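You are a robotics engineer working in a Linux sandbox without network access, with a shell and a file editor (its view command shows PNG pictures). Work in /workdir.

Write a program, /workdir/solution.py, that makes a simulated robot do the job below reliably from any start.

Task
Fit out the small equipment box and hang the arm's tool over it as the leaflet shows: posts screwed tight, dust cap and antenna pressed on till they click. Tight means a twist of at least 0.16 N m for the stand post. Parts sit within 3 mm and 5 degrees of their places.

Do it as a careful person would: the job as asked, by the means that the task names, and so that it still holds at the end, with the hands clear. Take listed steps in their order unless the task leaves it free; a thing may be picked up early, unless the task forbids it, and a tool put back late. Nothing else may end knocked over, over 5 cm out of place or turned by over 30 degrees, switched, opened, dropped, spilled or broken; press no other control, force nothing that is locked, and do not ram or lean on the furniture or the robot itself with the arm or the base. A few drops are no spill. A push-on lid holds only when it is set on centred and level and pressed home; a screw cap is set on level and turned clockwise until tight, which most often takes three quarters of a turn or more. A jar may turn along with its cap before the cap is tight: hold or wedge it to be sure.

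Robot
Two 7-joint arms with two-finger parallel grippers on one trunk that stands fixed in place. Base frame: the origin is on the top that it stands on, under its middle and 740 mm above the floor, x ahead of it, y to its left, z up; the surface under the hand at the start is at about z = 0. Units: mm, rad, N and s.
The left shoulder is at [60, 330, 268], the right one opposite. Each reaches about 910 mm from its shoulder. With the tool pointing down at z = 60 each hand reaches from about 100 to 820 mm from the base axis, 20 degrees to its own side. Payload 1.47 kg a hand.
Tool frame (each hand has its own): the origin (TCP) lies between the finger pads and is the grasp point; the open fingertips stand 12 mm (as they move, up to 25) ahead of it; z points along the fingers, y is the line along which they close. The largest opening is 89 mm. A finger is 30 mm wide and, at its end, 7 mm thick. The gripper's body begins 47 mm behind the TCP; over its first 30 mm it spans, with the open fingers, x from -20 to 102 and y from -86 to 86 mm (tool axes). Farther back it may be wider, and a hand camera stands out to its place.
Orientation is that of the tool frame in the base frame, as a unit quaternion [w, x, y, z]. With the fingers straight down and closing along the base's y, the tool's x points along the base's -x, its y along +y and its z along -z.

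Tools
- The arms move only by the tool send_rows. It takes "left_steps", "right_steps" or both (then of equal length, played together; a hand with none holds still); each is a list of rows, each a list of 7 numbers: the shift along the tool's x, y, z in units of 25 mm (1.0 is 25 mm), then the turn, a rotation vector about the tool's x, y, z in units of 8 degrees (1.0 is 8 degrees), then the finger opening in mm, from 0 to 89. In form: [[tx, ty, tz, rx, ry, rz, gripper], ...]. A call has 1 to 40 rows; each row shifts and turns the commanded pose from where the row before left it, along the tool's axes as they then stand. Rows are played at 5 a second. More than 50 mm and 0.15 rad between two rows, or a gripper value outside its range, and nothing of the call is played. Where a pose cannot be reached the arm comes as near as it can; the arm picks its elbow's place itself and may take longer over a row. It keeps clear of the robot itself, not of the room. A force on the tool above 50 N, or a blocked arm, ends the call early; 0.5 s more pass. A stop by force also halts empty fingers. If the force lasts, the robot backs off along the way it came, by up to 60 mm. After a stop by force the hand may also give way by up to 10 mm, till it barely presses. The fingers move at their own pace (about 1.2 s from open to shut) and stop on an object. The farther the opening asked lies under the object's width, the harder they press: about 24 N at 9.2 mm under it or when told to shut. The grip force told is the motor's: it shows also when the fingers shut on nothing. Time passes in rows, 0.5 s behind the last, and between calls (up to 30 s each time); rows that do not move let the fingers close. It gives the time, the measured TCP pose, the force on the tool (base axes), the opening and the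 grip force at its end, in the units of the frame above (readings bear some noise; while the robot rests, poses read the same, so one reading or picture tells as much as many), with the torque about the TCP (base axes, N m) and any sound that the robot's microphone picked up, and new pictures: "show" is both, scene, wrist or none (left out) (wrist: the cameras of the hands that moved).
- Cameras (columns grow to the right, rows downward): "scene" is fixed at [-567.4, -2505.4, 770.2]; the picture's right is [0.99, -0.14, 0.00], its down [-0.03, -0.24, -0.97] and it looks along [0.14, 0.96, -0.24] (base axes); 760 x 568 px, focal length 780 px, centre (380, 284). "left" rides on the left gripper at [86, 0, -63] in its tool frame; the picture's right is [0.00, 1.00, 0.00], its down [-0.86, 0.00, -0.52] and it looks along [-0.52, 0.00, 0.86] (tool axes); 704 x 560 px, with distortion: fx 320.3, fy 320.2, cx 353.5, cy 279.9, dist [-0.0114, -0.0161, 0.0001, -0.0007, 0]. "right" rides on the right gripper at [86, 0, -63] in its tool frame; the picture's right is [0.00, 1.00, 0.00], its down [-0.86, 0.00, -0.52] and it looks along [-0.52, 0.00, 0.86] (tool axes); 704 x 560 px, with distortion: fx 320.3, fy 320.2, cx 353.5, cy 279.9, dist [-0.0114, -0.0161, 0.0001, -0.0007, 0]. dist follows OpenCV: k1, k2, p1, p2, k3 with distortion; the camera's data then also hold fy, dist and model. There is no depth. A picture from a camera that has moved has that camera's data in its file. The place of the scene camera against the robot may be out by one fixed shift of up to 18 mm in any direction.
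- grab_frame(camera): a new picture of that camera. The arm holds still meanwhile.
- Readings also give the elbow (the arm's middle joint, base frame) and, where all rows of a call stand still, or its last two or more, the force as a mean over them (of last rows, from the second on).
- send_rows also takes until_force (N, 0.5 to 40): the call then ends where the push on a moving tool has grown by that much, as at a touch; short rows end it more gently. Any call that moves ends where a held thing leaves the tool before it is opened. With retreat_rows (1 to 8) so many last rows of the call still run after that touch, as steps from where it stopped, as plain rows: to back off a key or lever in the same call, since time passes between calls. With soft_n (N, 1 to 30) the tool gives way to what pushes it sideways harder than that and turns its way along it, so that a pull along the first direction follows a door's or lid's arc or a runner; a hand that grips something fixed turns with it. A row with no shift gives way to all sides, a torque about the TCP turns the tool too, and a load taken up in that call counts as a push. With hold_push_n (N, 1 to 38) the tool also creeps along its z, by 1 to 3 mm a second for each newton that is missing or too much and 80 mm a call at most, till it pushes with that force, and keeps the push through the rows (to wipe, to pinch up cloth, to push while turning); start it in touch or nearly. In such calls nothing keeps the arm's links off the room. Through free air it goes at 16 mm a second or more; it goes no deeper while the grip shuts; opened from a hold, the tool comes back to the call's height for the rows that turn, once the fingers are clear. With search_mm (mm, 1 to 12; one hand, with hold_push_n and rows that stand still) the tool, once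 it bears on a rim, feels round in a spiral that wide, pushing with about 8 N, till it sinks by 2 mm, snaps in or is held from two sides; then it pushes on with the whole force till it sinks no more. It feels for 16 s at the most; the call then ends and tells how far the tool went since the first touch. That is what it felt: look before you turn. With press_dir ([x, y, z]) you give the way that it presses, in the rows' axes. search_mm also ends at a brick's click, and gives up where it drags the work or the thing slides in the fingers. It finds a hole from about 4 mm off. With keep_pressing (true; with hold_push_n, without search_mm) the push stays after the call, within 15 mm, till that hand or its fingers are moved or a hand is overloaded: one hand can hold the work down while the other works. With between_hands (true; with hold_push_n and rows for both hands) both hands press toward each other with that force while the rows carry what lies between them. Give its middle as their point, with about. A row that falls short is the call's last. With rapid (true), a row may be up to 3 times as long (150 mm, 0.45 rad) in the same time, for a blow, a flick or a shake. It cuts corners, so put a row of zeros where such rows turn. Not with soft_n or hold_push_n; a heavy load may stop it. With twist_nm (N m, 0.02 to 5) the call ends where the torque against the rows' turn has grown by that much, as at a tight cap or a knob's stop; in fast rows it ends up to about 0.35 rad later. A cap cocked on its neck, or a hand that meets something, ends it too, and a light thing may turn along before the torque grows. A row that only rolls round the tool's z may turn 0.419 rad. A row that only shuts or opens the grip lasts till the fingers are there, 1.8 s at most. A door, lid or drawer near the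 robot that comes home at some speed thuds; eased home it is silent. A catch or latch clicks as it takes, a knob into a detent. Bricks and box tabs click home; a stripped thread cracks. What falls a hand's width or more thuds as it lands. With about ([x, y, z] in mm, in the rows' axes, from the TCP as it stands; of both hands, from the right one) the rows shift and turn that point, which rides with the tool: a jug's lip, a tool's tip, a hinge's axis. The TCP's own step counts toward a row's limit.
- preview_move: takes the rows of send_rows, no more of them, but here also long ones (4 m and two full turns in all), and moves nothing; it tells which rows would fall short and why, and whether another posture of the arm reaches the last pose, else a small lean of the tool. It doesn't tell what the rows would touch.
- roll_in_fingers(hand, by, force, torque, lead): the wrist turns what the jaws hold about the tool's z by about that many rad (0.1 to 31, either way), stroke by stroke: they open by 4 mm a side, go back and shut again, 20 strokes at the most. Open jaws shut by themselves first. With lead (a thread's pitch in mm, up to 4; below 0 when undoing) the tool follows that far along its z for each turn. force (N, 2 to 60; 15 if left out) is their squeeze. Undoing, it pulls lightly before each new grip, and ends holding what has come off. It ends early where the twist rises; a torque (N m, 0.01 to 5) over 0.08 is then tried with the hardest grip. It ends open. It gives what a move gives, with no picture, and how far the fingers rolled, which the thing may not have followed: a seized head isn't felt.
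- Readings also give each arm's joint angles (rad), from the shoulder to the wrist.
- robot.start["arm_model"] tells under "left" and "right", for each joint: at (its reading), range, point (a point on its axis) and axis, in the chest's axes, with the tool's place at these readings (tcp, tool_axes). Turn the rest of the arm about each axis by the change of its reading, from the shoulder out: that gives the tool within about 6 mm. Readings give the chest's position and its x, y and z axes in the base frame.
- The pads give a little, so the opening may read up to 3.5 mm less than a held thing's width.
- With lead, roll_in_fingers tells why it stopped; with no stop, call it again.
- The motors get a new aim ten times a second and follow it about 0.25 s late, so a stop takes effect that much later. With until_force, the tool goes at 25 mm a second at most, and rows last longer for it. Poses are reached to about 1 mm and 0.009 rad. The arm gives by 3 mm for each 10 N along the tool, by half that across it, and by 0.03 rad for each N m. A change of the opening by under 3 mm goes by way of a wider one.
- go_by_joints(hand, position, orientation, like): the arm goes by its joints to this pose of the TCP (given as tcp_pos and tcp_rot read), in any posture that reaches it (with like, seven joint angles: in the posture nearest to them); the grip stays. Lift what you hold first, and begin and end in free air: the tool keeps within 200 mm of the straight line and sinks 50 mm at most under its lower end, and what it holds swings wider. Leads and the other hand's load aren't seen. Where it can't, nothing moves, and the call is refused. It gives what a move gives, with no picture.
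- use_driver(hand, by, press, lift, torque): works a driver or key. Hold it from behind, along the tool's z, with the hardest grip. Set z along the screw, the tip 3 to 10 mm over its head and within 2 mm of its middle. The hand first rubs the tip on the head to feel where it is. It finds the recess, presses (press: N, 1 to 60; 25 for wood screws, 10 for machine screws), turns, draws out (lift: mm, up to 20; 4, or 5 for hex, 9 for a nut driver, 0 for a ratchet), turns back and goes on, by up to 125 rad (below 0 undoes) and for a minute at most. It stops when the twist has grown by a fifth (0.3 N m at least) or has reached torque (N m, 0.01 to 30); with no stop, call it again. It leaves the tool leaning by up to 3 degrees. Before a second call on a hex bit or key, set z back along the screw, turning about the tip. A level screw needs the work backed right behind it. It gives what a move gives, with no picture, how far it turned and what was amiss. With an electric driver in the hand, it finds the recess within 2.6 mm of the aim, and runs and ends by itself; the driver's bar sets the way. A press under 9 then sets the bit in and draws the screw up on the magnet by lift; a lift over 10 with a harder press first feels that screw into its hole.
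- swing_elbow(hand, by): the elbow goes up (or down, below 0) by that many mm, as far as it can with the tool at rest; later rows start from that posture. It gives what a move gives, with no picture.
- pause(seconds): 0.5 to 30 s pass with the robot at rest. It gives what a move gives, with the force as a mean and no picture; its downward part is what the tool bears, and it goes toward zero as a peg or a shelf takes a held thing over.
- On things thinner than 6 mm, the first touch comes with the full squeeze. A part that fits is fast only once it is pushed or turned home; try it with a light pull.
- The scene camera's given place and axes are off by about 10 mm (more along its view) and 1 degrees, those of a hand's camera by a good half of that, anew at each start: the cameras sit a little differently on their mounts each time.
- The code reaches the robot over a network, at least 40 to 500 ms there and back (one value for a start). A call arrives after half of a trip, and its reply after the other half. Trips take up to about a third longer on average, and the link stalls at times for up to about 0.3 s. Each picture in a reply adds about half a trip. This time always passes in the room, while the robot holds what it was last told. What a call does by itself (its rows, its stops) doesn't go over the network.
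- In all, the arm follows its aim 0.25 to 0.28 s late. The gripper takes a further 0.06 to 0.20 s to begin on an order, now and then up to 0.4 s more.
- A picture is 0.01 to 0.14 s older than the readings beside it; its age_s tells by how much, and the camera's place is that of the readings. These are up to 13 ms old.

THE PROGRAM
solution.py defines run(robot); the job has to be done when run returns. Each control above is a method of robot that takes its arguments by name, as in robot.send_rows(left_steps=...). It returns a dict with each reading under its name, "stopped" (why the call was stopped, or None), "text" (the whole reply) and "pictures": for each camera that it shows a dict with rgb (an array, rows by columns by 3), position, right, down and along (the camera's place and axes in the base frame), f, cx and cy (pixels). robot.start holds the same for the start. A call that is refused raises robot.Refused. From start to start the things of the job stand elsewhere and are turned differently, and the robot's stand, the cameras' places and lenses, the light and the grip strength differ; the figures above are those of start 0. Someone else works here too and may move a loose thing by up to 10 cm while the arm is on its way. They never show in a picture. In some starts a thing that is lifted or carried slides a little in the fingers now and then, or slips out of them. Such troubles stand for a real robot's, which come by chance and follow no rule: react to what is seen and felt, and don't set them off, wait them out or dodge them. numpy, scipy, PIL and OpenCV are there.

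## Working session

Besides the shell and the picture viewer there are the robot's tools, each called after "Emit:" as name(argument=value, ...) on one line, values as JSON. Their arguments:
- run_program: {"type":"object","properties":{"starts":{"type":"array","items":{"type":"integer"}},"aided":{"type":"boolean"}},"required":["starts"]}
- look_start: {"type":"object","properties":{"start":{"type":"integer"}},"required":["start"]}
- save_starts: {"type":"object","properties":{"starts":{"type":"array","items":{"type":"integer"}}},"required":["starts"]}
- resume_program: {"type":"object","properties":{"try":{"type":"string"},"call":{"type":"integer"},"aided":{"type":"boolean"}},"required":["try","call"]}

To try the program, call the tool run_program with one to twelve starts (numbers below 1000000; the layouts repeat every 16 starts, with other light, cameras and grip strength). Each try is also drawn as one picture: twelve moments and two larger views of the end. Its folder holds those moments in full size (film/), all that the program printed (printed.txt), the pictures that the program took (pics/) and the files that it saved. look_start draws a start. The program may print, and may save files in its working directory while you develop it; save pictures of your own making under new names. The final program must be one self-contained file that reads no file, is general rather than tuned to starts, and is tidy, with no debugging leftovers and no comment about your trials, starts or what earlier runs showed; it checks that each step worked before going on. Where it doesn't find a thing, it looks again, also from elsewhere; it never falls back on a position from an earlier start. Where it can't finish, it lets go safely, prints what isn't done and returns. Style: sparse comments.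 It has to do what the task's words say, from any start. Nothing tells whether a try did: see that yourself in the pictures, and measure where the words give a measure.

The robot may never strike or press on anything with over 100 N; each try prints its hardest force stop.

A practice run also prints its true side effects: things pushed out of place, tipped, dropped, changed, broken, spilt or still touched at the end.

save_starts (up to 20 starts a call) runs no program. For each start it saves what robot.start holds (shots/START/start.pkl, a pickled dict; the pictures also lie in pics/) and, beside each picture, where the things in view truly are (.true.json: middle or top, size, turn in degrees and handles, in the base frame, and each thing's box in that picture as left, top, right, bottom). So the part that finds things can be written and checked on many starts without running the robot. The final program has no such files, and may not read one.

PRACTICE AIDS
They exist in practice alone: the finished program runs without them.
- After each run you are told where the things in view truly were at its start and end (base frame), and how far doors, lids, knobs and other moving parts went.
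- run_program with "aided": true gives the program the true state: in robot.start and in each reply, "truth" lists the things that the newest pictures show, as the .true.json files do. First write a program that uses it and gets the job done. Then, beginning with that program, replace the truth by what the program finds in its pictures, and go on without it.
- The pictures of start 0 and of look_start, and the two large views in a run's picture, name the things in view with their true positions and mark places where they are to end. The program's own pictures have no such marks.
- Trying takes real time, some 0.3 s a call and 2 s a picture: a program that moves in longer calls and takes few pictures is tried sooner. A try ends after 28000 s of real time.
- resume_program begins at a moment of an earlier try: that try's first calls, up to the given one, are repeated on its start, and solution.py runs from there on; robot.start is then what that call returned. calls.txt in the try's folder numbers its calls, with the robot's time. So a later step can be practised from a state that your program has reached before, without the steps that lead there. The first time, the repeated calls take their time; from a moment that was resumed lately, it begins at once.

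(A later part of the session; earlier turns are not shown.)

View /workdir/pics/ov0.png

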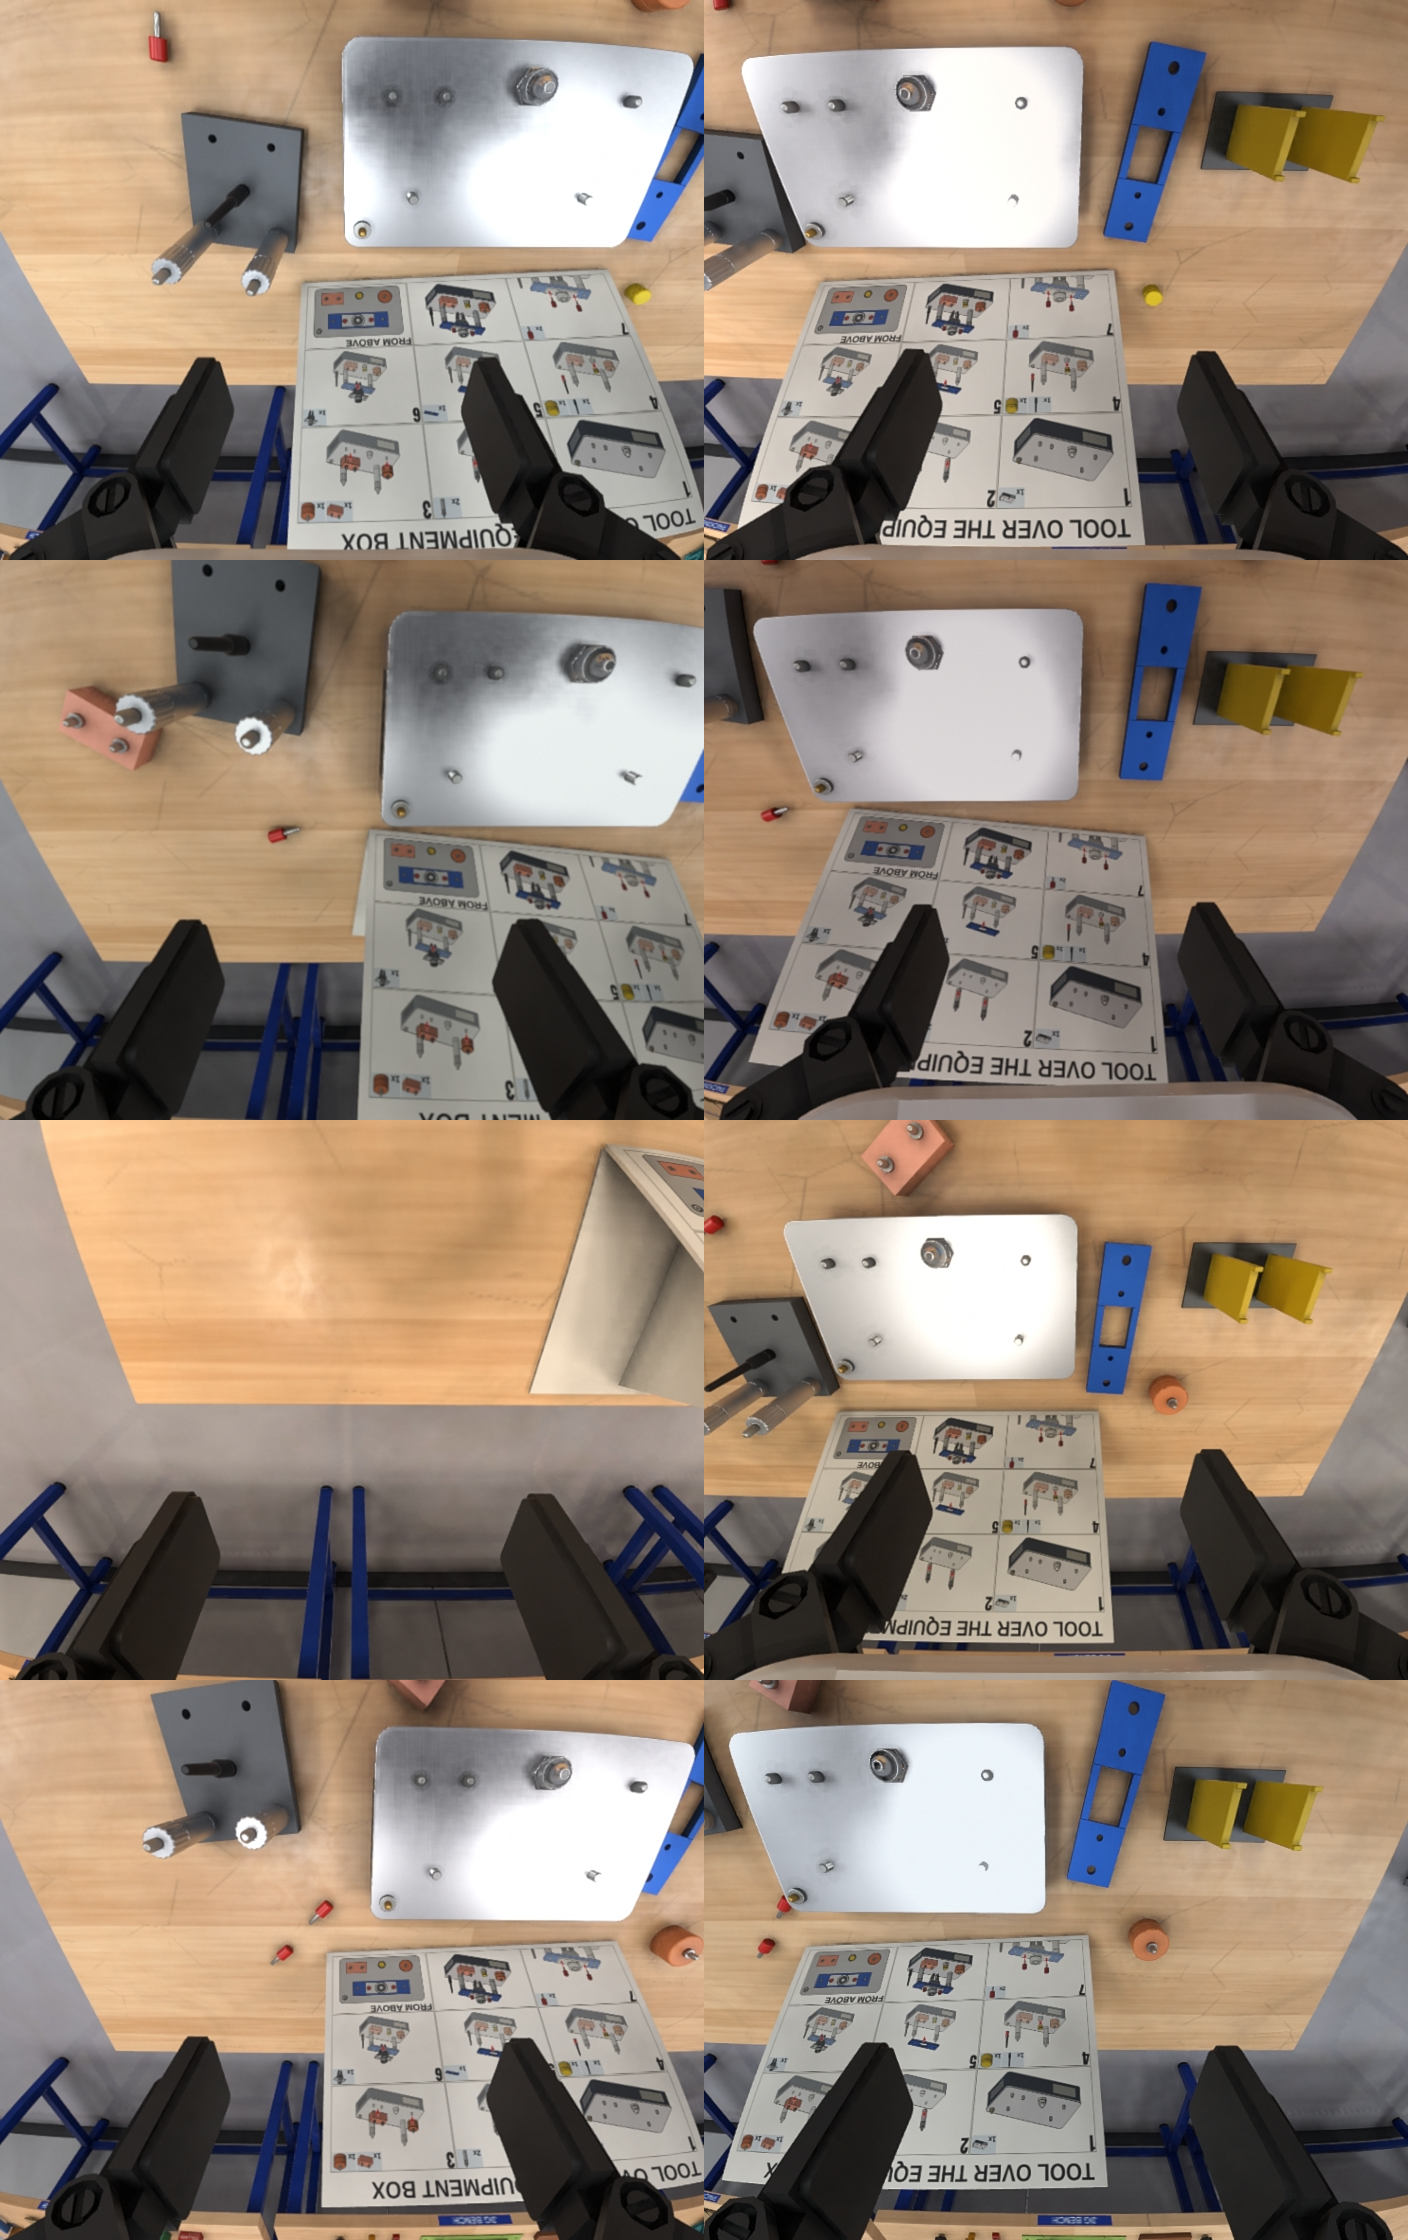

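View /workdir/pics/ov1.png

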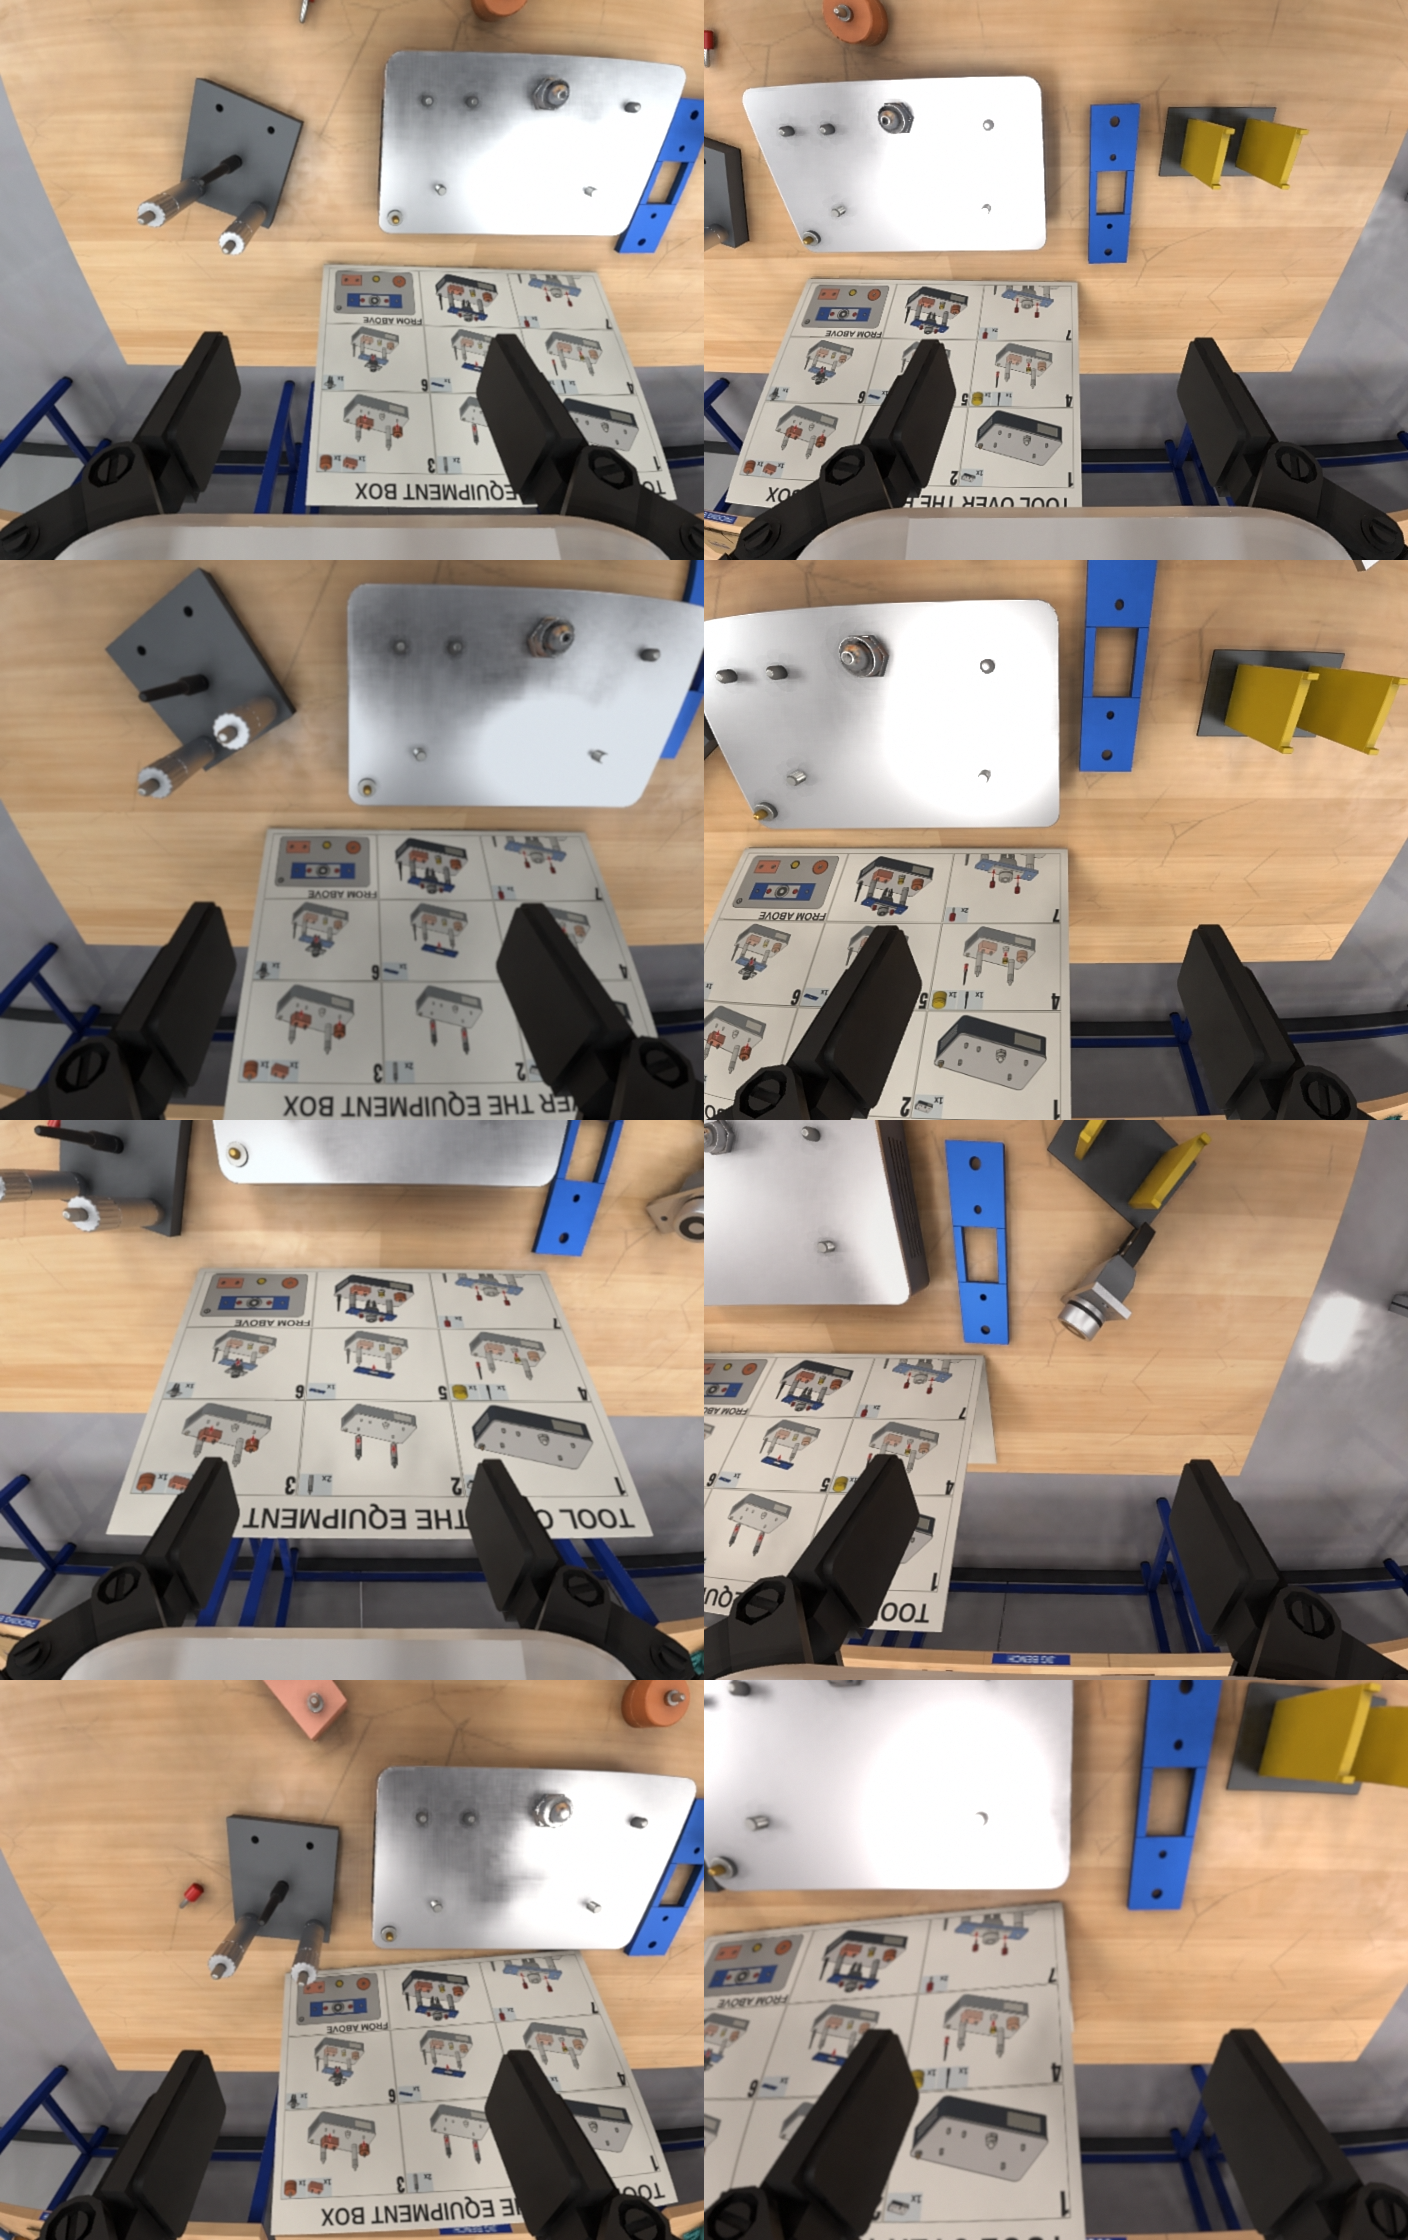

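View /workdir/pics/ov3.png

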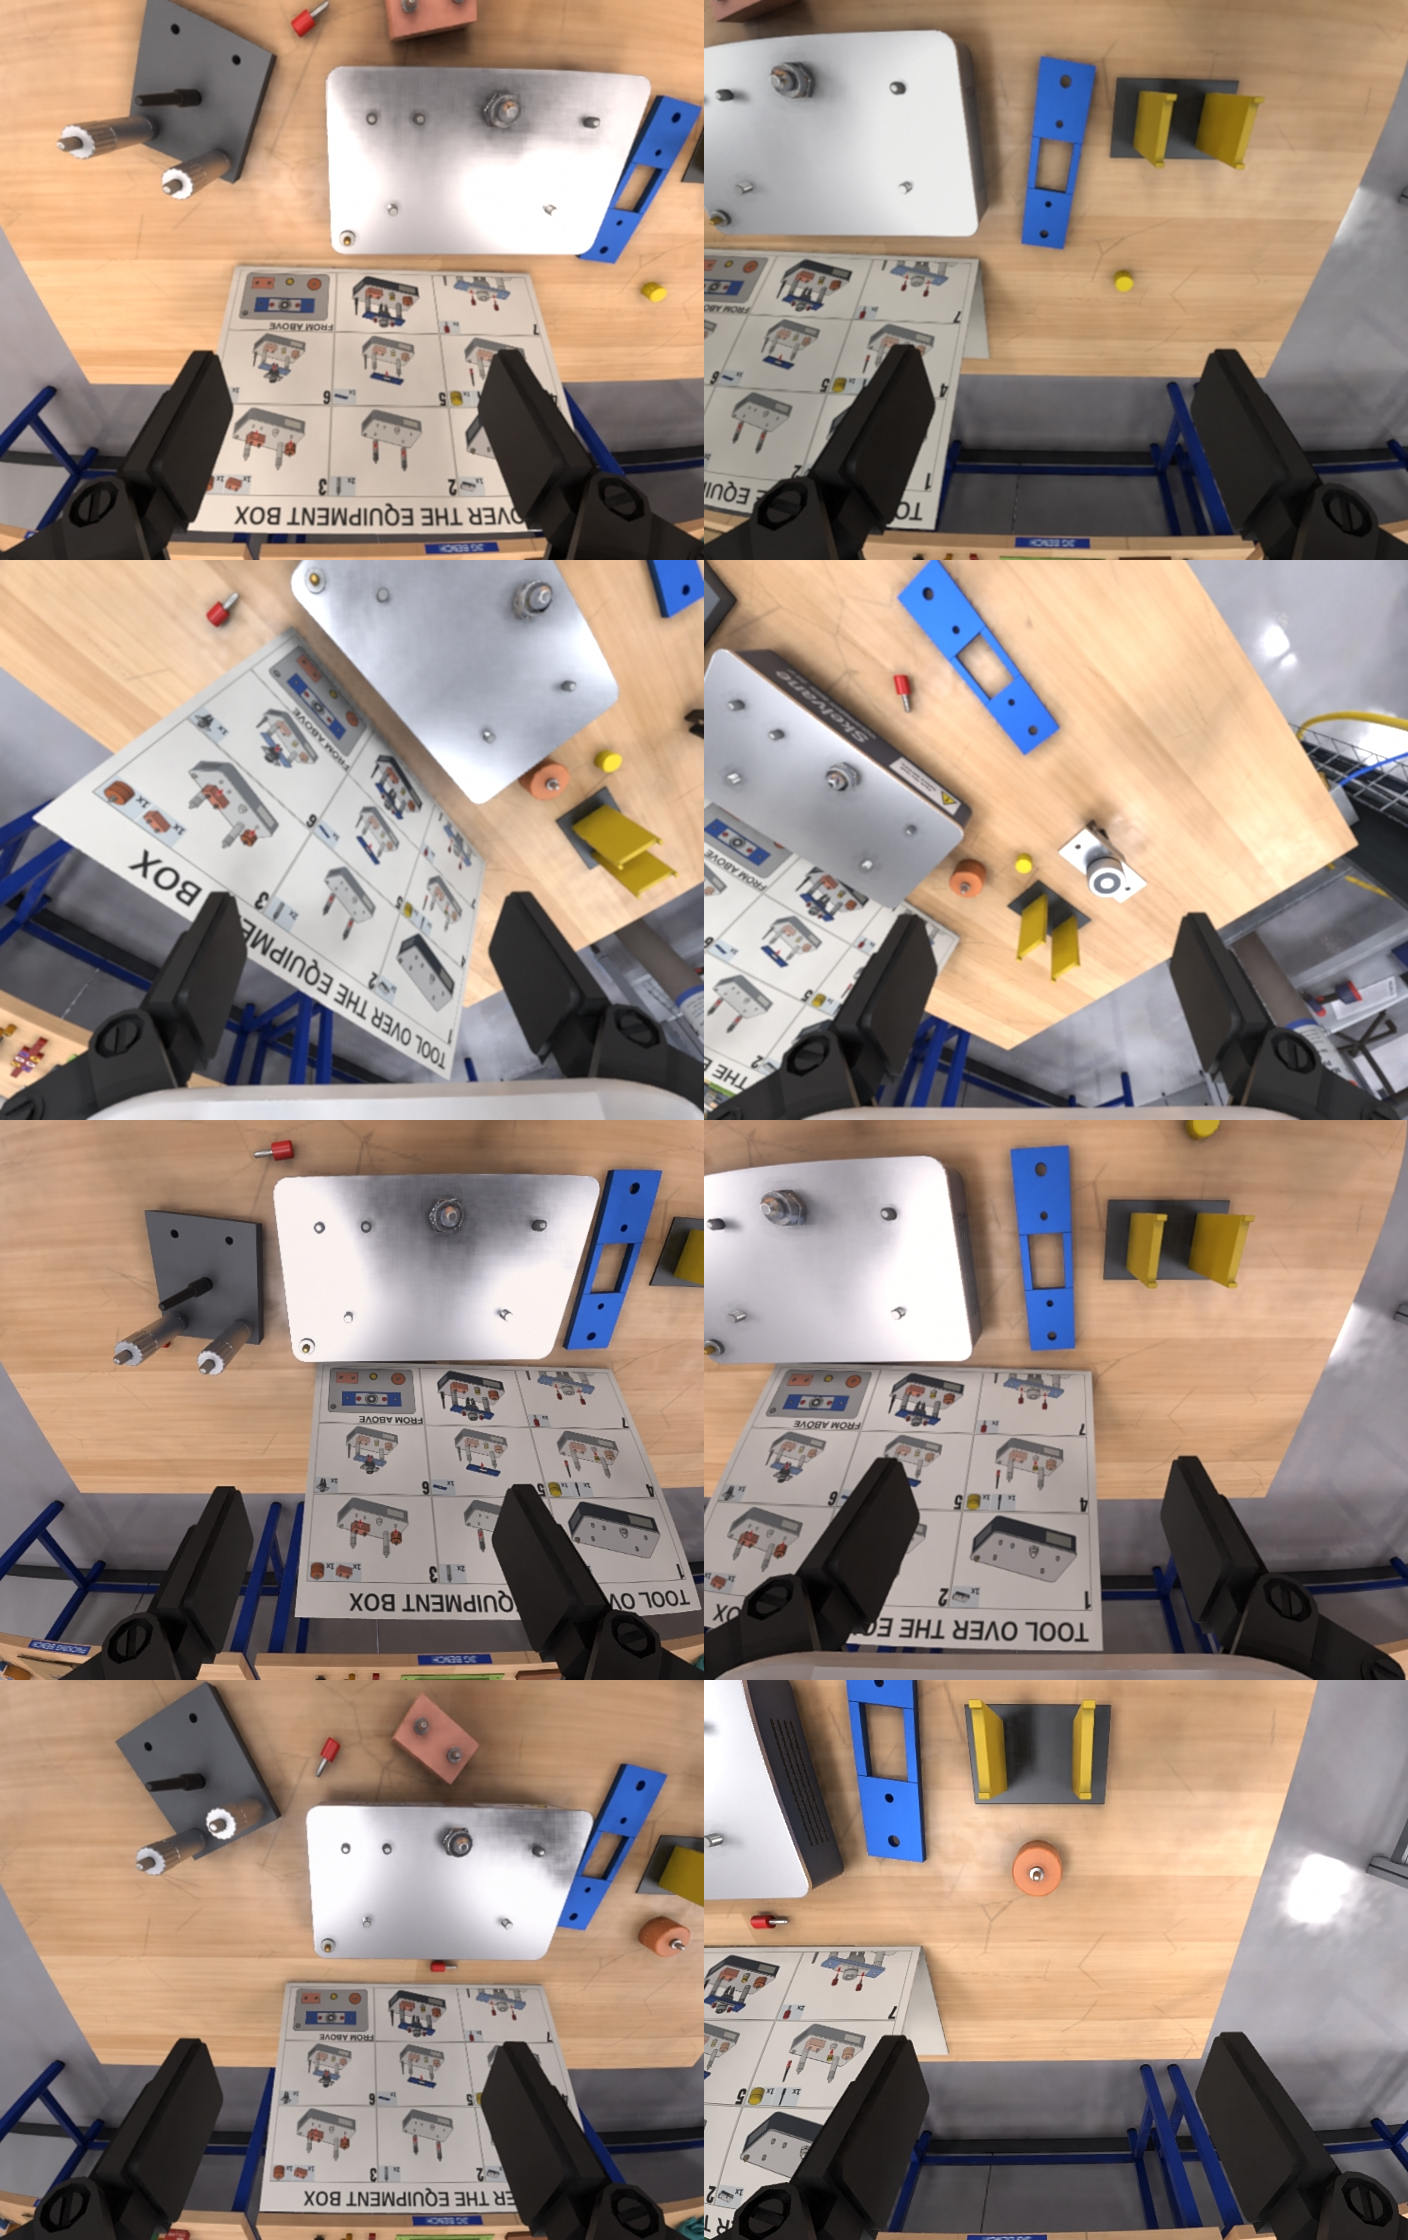

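```bash
mkdir -p /workdir/dev; cd /workdir; cat > dev/base0.py <<'EOF'
import numpy as np, cv2, math, pickle
from scipy.spatial.transform import Rotation as Rot

def q2R(q): return Rot.from_quat([q[1],q[2],q[3],q[0]]).as_matrix()
def R2q(R):
    x,y,z,w=Rot.from_matrix(R).as_quat(); return [float(w),float(x),float(y),float(z)]
def Rz(a): return Rot.from_rotvec([0,0,a]).as_matrix()
def Ry(a): return Rot.from_rotvec([0,a,0]).as_matrix()
def Rx(a): return Rot.from_rotvec([a,0,0]).as_matrix()
DOWN=np.diag([-1.,1,-1])
CAMP=np.array([86.,0,-63])
CAMR=np.array([[0,1,0],[-0.8557,0,-0.5175],[-0.5175,0,0.8557]]).T
D=math.radians
class B:
    def __init__(s,robot):
        s.r=robot; s.last=robot.start; s.g={'left':89,'right':89}; s.n=0; s.shots=[]
    def pose(s,h): return np.array(s.last[h+'_tcp_pos'],float), q2R(s.last[h+'_tcp_rot'])
    def rows(s,h,p1,R1,step=45,ang=0.14,p0=None,R0=None):
        if p0 is None: p0,R0=s.pose(h)
        rv=Rot.from_matrix(R0.T@R1).as_rotvec()
        n=max(1,math.ceil(np.linalg.norm(p1-p0)/step),math.ceil(np.linalg.norm(rv)/ang))
        out=[];R=R0
        for i in range(n):
            t=R.T@(p1-p0)/n/25
            out.append([*map(float,t),*map(float,rv/n/D(8)),s.g[h]])
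            R=R@Rot.from_rotvec(rv/n).as_matrix()
        return out
    def send(s,h,rows,**k):
        for i in range(0,len(rows),40):
            s.last=s.r.send_rows(**{h+'_steps':rows[i:i+40]},show='none',**k)
            if s.last['stopped']: print('STOPPED',s.last['stopped']); break
        return s.last
    def go(s,h,p,R=None,step=45,**k):
        p=np.array(p,float)
        if R is None: R=s.pose(h)[1]
        s.send(h,s.rows(h,p,R,step),**k)
        a,b=s.pose(h)
        print('go',h,p.round(1),'err',(a-p).round(1),round(math.degrees(np.linalg.norm(Rot.from_matrix(R.T@b).as_rotvec())),2),'q',s.last[h+'_joint angles'],'F',s.last[h+'_wrist_force'],'t',s.last['clock'])
    def grip(s,h,w):
        s.g[h]=w; s.send(h,[[0,0,0,0,0,0,w]]); print('grip',w,s.last[h+'_grip_width'],s.last[h+'_grip_force'])
    def shot(s,h,name):
        r=s.r.grab_frame(camera=h); pic=r['pictures'][h]
        cv2.imwrite(name+'.png',pic['rgb'][:,:,::-1])
        d={k:v for k,v in pic.items() if k!='rgb'}
        d['read']={k:v for k,v in s.last.items() if k not in('pictures',)}
        d['truth']=r.get('truth')
        pickle.dump(d,open(name+'.pkl','wb'))
        return pic
def campose(c,target,down):
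    a=np.array(target,float)-c; a/=np.linalg.norm(a)
    d=np.array(down,float); d-=a*(d@a); d/=np.linalg.norm(d)
    R=np.stack([np.cross(d,a),d,a],1)@CAMR.T
    return np.array(c,float)-R@CAMP,R
EOF
cat dev/base0.py > solution.py; cat >> solution.py <<'EOF'
def run(robot):
    b=B(robot)
    print([m for m in dir(robot) if not m.startswith('_')])
    b.go('left',[350,330,330],DOWN)
    print(b.last['text'])
    b.go('right',[400,-200,340],DOWN)
    for i,(c,t) in enumerate([((400,-88,330),(590,-88,130)),((440,-170,300),(600,-170,190)),((440,-0,300),(600,0,190)),((440,-180,230),(560,-180,90)),((440,0,230),(560,0,90))]):
        p,R=campose(np.array(c,float),t,[0,0,1])
        print(p)
        pv=robot.preview_move(right_steps=b.rows('right',p,R))
        print(pv['text'] if i==0 else '', [k for k in pv])
        b.go('right',p,R)
        b.shot('right',f'leaf{i}')
EOF
```

```text
(no output)
```

Emit:
run_program(starts=[0], aided=true)

```text
start 0: the program ran to its end; ended at 14 s after 17 calls; force stops 0; side effects: none; picture: runs/002_start0/film.png
truly, at the start (base frame, mm): small round nest middle [206.0, 51.0, 27.0], turned -157.0 degrees; small oblong nest middle [196.0, -168.0, 27.0], turned -98.0 degrees; red lock pin middle [260.0, -417.0, 8.0], turned 78.0 degrees; red lock pin middle [193.0, -300.0, 8.0], turned 92.0 degrees; tool bridge middle [364.0, 141.0, 6.0], turned -9.0 degrees; gripper tool middle [121.0, 198.0, 65.0], turned 66.0 degrees; yellow dust cap middle [552.0, 174.0, 10.0], turned 166.0 degrees; stub antenna middle [403.0, -354.0, 77.0], turned -98.0 degrees; stand post middle [458.0, -322.0, 88.0], turned -98.0 degrees; stand post middle [447.0, -401.0, 88.0], turned -98.0 degrees; small equipment box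 middle [360.0, -90.0, 50.0], turned -90.0 degrees; peg block middle [403.0, -354.0, 19.0], turned -98.0 degrees; tool stand leaflet middle [621.0, -88.0, 133.0], turned -87.0 degrees; transit cradle middle [340.0, 270.0, 53.0], turned -90.0 degrees
truly, at the end (base frame, mm): small round nest middle [206.0, 51.0, 27.0], turned -157.0 degrees; small oblong nest middle [196.0, -168.0, 27.0], turned -98.0 degrees; red lock pin middle [260.0, -417.0, 8.0], turned 78.0 degrees; red lock pin middle [193.0, -300.0, 8.0], turned 92.0 degrees; tool bridge middle [364.0, 141.0, 6.0], turned -9.0 degrees; gripper tool middle [121.0, 198.0, 65.0], turned 66.0 degrees; yellow dust cap middle [552.0, 174.0, 10.0], turned 166.0 degrees; stub antenna middle [403.0, -354.0, 77.0], turned -98.0 degrees; stand post middle [458.0, -322.0, 88.0], turned -98.0 degrees; stand post middle [447.0, -401.0, 88.0], turned -98.0 degrees; tool stand leaflet middle [621.0, -88.0, 133.0], turned -87.0 degrees; small equipment box middle [360.0, -90.0, 50.0], turned -90.0 degrees; transit cradle middle [340.0, 270.0, 53.0], turned -90.0 degrees; peg block middle [403.0, -354.0, 19.0], turned -98.0 degrees
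['Refused', 'start']
go left [350. 330. 330.] err [-0.7  0.8  2. ] 0.11 q [0.377, -0.677, -0.264, 2.307, -0.162, 1.496, -2.958] F [0.4, -0.5, -0.5] t 2.3
clock: 2.3
left_tcp_pos: [349.3, 330.8, 332.0]
left_tcp_rot: [0.0, 0.0, 1.0, -0.001]
left_wrist_force: [0.4, -0.5, -0.5]
left_moment: [-0.01, 0.0, 0.01]
left_grip_width: 89.1
left_grip_force: 0.2
left_joint angles: [0.377, -0.677, -0.264, 2.307, -0.162, 1.496, -2.958]
left_elbow: [-65.7, 396.2, 532.2]
right_tcp_pos: [398.7, -234.8, 310.6]
right_tcp_rot: [0.0, 0.0, 1.0, 0.0]
right_wrist_force: [0.7, 0.1, -0.2]
right_moment: [-0.04, 0.04, 0.02]
right_grip_width: 88.9
right_grip_force: 0.0
right_joint angles: [1.328, -0.679, -0.775, 2.196, -0.457, 1.478, -2.419]
right_elbow: [57.3, -488.0, 520.3]
left joints allow a turn about the tool's z of: [1.396, -6.283]
chest position: [0.1, 0.1, 268.1]
chest axes: [[1.0, 0.0001, 0.0], [-0.0001, 1.0, 0.0], [0.0, 0.0, 1.0]]
go right [ 400. -200.  340.] err [-2.9 -1.4  0.5] 0.16 q [1.377, -0.6, -0.738, 2.091, -0.393, 1.524, -2.388] F [-0.1, -0.2, 0.2] t 3.4
[497.4987177  -88.         286.88008956]
every row is in reach ['stopped', 'text', 'every row is in reach', 'truth', 'pictures']
go right [497.5 -88.  286.9] err [ 4.1 -0.2  1. ] 0.12 q [1.538, -0.101, -0.956, 1.984, -0.234, 1.045, -2.463] F [0.3, -0.6, 0.0] t 5.2
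[ 544.31805777 -170.          278.02115895]
 ['stopped', 'text', 'every row is in reach', 'truth', 'pictures']
go right [ 544.3 -170.   278. ] err [-2.  -1.3 -2.1] 0.26 q [1.41, -0.295, -0.97, 2.196, -0.583, 0.796, -2.381] F [-0.7, 0.0, -0.2] t 7.1
[544.31805777   0.         278.02115895]
 ['stopped', 'text', 'every row is in reach', 'truth', 'pictures']
go right [544.3   0.  278. ] err [-1.9  2.4  0.2] 0.28 q [1.504, 0.194, -0.878, 1.869, -0.154, 0.815, -2.396] F [1.3, -0.4, -0.2] t 9.2
[ 535.16722915 -180.          181.95288639]
 ['stopped', 'text', 'every row is in reach', 'truth', 'pictures']
go right [ 535.2 -180.   182. ] err [4.6 1.3 1.3] 0.68 q [1.323, 0.105, -1.021, 2.155, 0.07, 0.775, -2.883] F [0.1, 1.1, -0.4] t 11.6
[535.16722915   0.         181.95288639]
 ['stopped', 'text', 'every row is in reach', 'truth', 'pictures']
go right [535.2   0.  182. ] err [-0.5  0.5 -3.8] 0.46 q [1.368, 0.438, -0.831, 1.817, 0.278, 0.899, -2.69] F [1.3, -0.1, 0.1] t 13.7
```

```bash
cd /workdir; ls runs/002_start0 runs/002_start0/*/; cat runs/002_start0/calls.txt | head; python3 -c "
from PIL import Image
W=Image.new('RGB',(704*2,560*2))
for i in range(4):
    W.paste(Image.open(f'runs/002_start0/leaf{i+1}.png').rotate(0),(704*(1-i%2),560*(i//2)))
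W.save('pics/a.png')
Image.open(f'runs/002_start0/leaf0.png').resize((1408,1120),Image.LANCZOS).save('pics/b.png')
"
```

```text
runs/002_start0:
calls.txt
film
film.png
leaf0.pkl
leaf0.png
leaf1.pkl
leaf1.png
leaf2.pkl
leaf2.png
leaf3.pkl
leaf3.png
leaf4.pkl
leaf4.png
pics
printed.txt
solution.py

runs/002_start0/film/:
00_0s.png
01_0s.png
02_5s.png
03_5s.png
04_5s.png
05_5s.png
06_12s.png
07_12s.png
08_12s.png
09_12s.png
10_14s.png
11_14s.png

runs/002_start0/pics/:
000_left.json
000_left.png
000_right.json
000_right.png
000_scene.json
000_scene.png
006_right.json
006_right.png
009_right.json
009_right.png
012_right.json
012_right.png
016_right.json
016_right.png
019_right.json
019_right.png
1 2.3 s send_rows
2 3.4 s send_rows
3 3.6 s preview_move
4 5.2 s send_rows
5 5.5 s grab_frame
6 5.8 s preview_move
7 7.1 s send_rows
8 7.3 s grab_frame
9 7.7 s preview_move
10 9.2 s send_rows
```

View /workdir/pics/a.png

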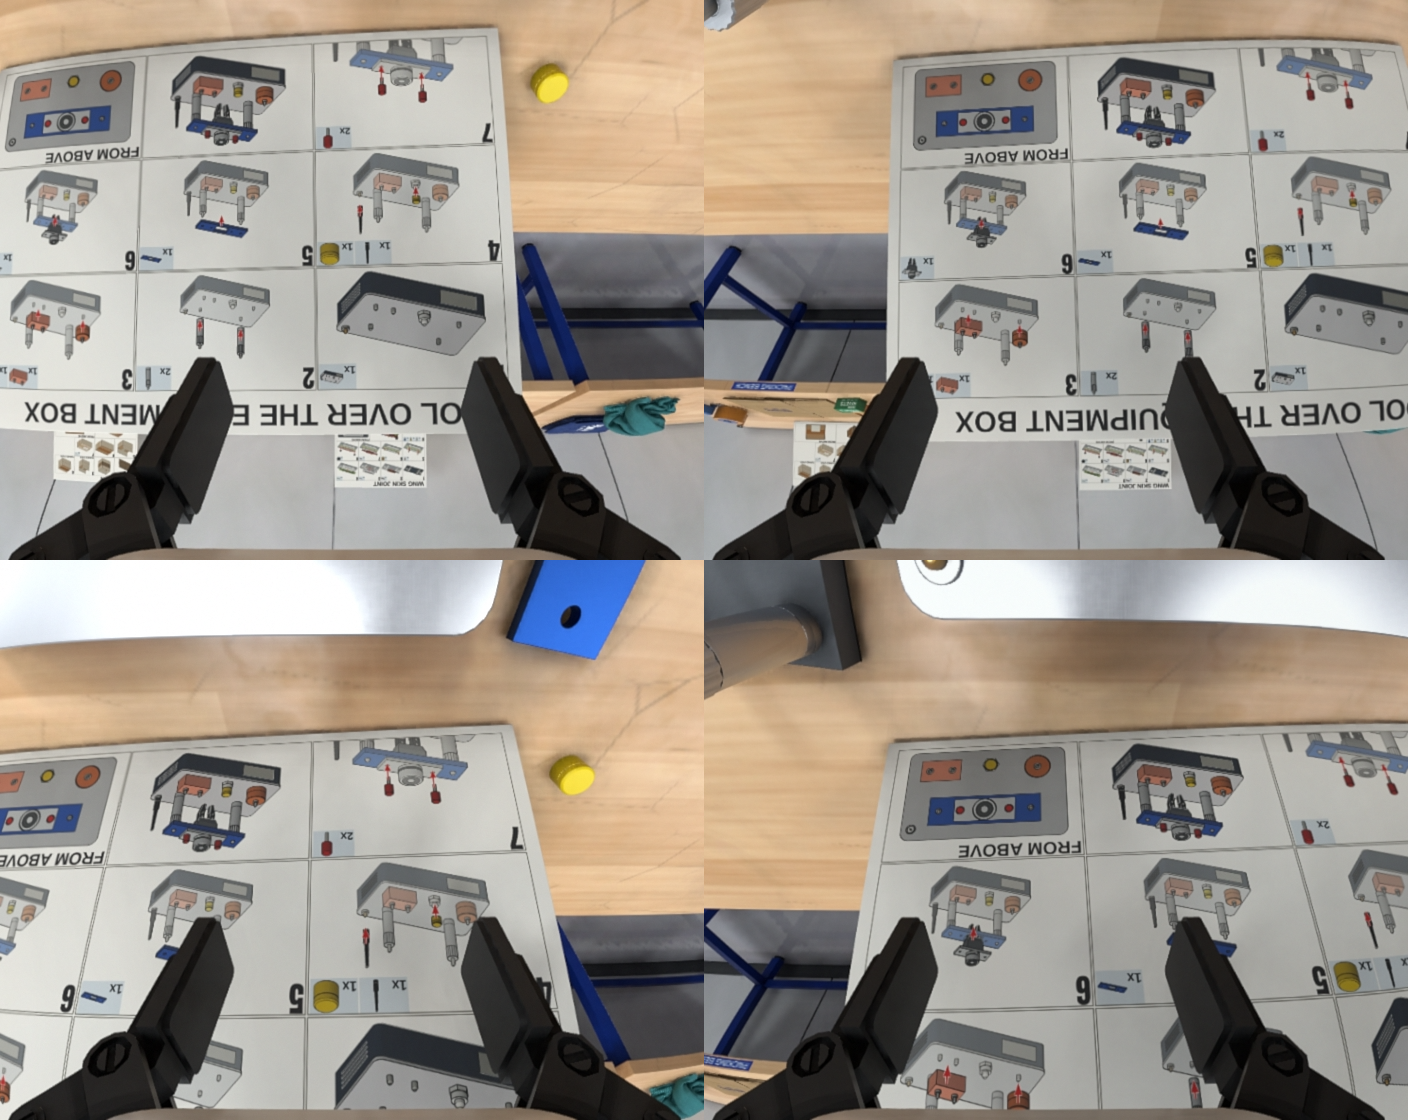

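```bash
cd /workdir; cat dev/base0.py > solution.py; cat >> solution.py <<'EOF'
def run(robot):
    b=B(robot)
    def still(h,n=3):
        b.send(h,[[0,0,0,0,0,0,b.g[h]]]*n); print('   ',b.last[h+'_tcp_pos'])
    b.go('left',[350,330,330],DOWN)
    b.go('right',[400,-200,340],DOWN)
    n=np.array([-0.82,0,0.57])
    k=0
    for z in (225,145,60):
        for y in (-220,-88,45):
            t=np.array([525+z*0.69-(y+88)*0.052,y,z])
            c=t+(n if z>100 else np.array([-0.6,0,0.8]))*(140 if z>100 else 150)
            p,R=campose(c,t+np.array([0.57,0,0.82])*25,[0,0,1])
            b.go('right',p,R); still('right')
            b.shot('right',f'leaf{k}'); k+=1
EOF
```

```text
(no output)
```

Emit:
run_program(starts=[0])

```text
start 0: the program ran to its end; ended at 39 s after 29 calls; force stops 0; side effects: none; picture: runs/003_start0/film.png
truly, at the start (base frame, mm): small round nest middle [206.0, 51.0, 27.0], turned -157.0 degrees; small oblong nest middle [196.0, -168.0, 27.0], turned -98.0 degrees; red lock pin middle [260.0, -417.0, 8.0], turned 78.0 degrees; red lock pin middle [193.0, -300.0, 8.0], turned 92.0 degrees; tool bridge middle [364.0, 141.0, 6.0], turned -9.0 degrees; gripper tool middle [121.0, 198.0, 65.0], turned 66.0 degrees; yellow dust cap middle [552.0, 174.0, 10.0], turned 166.0 degrees; stub antenna middle [403.0, -354.0, 77.0], turned -98.0 degrees; stand post middle [458.0, -322.0, 88.0], turned -98.0 degrees; stand post middle [447.0, -401.0, 88.0], turned -98.0 degrees; small equipment box middle [360.0, -90.0, 50.0], turned -90.0 degrees; peg block middle [403.0, -354.0, 19.0], turned -98.0 degrees; tool stand leaflet middle [621.0, -88.0, 133.0], turned -87.0 degrees; transit cradle middle [340.0, 270.0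, 53.0], turned -90.0 degrees
truly, at the end (base frame, mm): small round nest middle [206.0, 51.0, 27.0], turned -157.0 degrees; small oblong nest middle [196.0, -168.0, 27.0], turned -98.0 degrees; red lock pin middle [260.0, -417.0, 8.0], turned 78.0 degrees; red lock pin middle [193.0, -300.0, 8.0], turned 92.0 degrees; tool bridge middle [364.0, 141.0, 6.0], turned -9.0 degrees; gripper tool middle [121.0, 198.0, 65.0], turned 66.0 degrees; yellow dust cap middle [552.0, 174.0, 10.0], turned 166.0 degrees; stub antenna middle [403.0, -354.0, 77.0], turned -98.0 degrees; stand post middle [458.0, -322.0, 88.0], turned -98.0 degrees; stand post middle [447.0, -401.0, 88.0], turned -98.0 degrees; tool stand leaflet middle [622.0, -88.0, 133.0], turned -87.0 degrees; small equipment box middle [360.0, -90.0, 50.0], turned -90.0 degrees; transit cradle middle [340.0, 270.0, 53.0], turned -90.0 degrees; peg block middle [403.0, -354.0, 19.0], turned -98.0 degrees
go left [350. 330. 330.] err [ 0.3 -0.5  2.6] 0.11 q [0.379, -0.674, -0.26, 2.304, -0.162, 1.496, -2.955] F [0.4, -0.5, -0.5] t 2.8
go right [ 400. -200.  340.] err [-3.5 -1.   0.5] 0.11 q [1.377, -0.6, -0.737, 2.091, -0.391, 1.525, -2.386] F [-0.3, 0.0, 0.1] t 3.9
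go right [ 678.9 -220.   301. ] err [5.3 1.6 1.1] 0.17 q [2.323, -0.312, -2.019, 1.855, -0.691, 0.646, -2.484] F [0.4, -0.9, -0.2] t 6.3
    [684.4, -217.8, 301.9]
go right [672. -88. 301.] err [-4.9 -3.1 -0.1] 0.17 q [2.688, -0.403, -2.1, 1.724, -0.874, 0.808, -2.189] F [-0.1, -1.0, -0.3] t 10.1
    [667.7, -89.2, 299.7]
go right [665.1  45.  301. ] err [ 2.   0.4 -1.1] 0.14 q [3.06, -0.805, -1.941, 1.318, -1.283, 1.22, -1.97] F [-0.1, -0.4, 0.0] t 14.0
    [667.1, 45.3, 299.8]
go right [ 623.7 -220.   221. ] err [-0.7 -1.   2. ] 0.14 q [1.946, -0.635, -1.578, 2.135, -1.302, 0.742, -2.053] F [-0.5, -0.1, 0.2] t 18.0
    [623.2, -220.5, 223.2]
go right [616.8 -88.  221. ] err [ 1.9 -0.3  1.4] 0.31 q [2.428, -0.609, -1.761, 1.97, -1.311, 0.869, -1.836] F [-0.1, 0.5, -0.5] t 22.0
    [618.9, -86.9, 222.3]
go right [609.9  45.  221. ] err [-0.7  0.9 -0.1] 0.32 q [2.939, -0.75, -1.929, 1.667, -1.356, 1.091, -1.723] F [-0.9, -0.3, 0.2] t 25.9
    [608.7, 46.0, 220.1]
go right [ 582.8 -220.   141.7] err [ 1.2 -3.9  0.4] 0.36 q [2.082, -0.777, -1.695, 2.098, -1.119, 0.951, -2.203] F [1.2, 0.1, 0.5] t 29.9
    [584.0, -223.4, 142.2]
go right [575.9 -88.  141.7] err [ 2.3  3.2 -0.5] 0.38 q [2.529, -0.794, -1.82, 1.92, -1.122, 1.037, -1.967] F [-0.3, 0.2, 0.0] t 33.1
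    [577.8, -84.8, 140.8]
go right [569.   45.  141.7] err [ 1.1 -2.2 -1.9] 0.2 q [2.958, -0.902, -1.937, 1.63, -1.154, 1.164, -1.845] F [-0.4, -0.3, -0.2] t 36.8
    [568.8, 43.9, 139.9]
```

```bash
cd /workdir; python3 -c "
from PIL import Image
W=Image.new('RGB',(500*3,400*3))
for i in range(9):
    W.paste(Image.open(f'runs/003_start0/leaf{i}.png').crop((102,0,602,400)).rotate(180),(500*(2-i%3),400*(i//3)))
W.save('pics/a.png')
"
```

```text
(no output)
```

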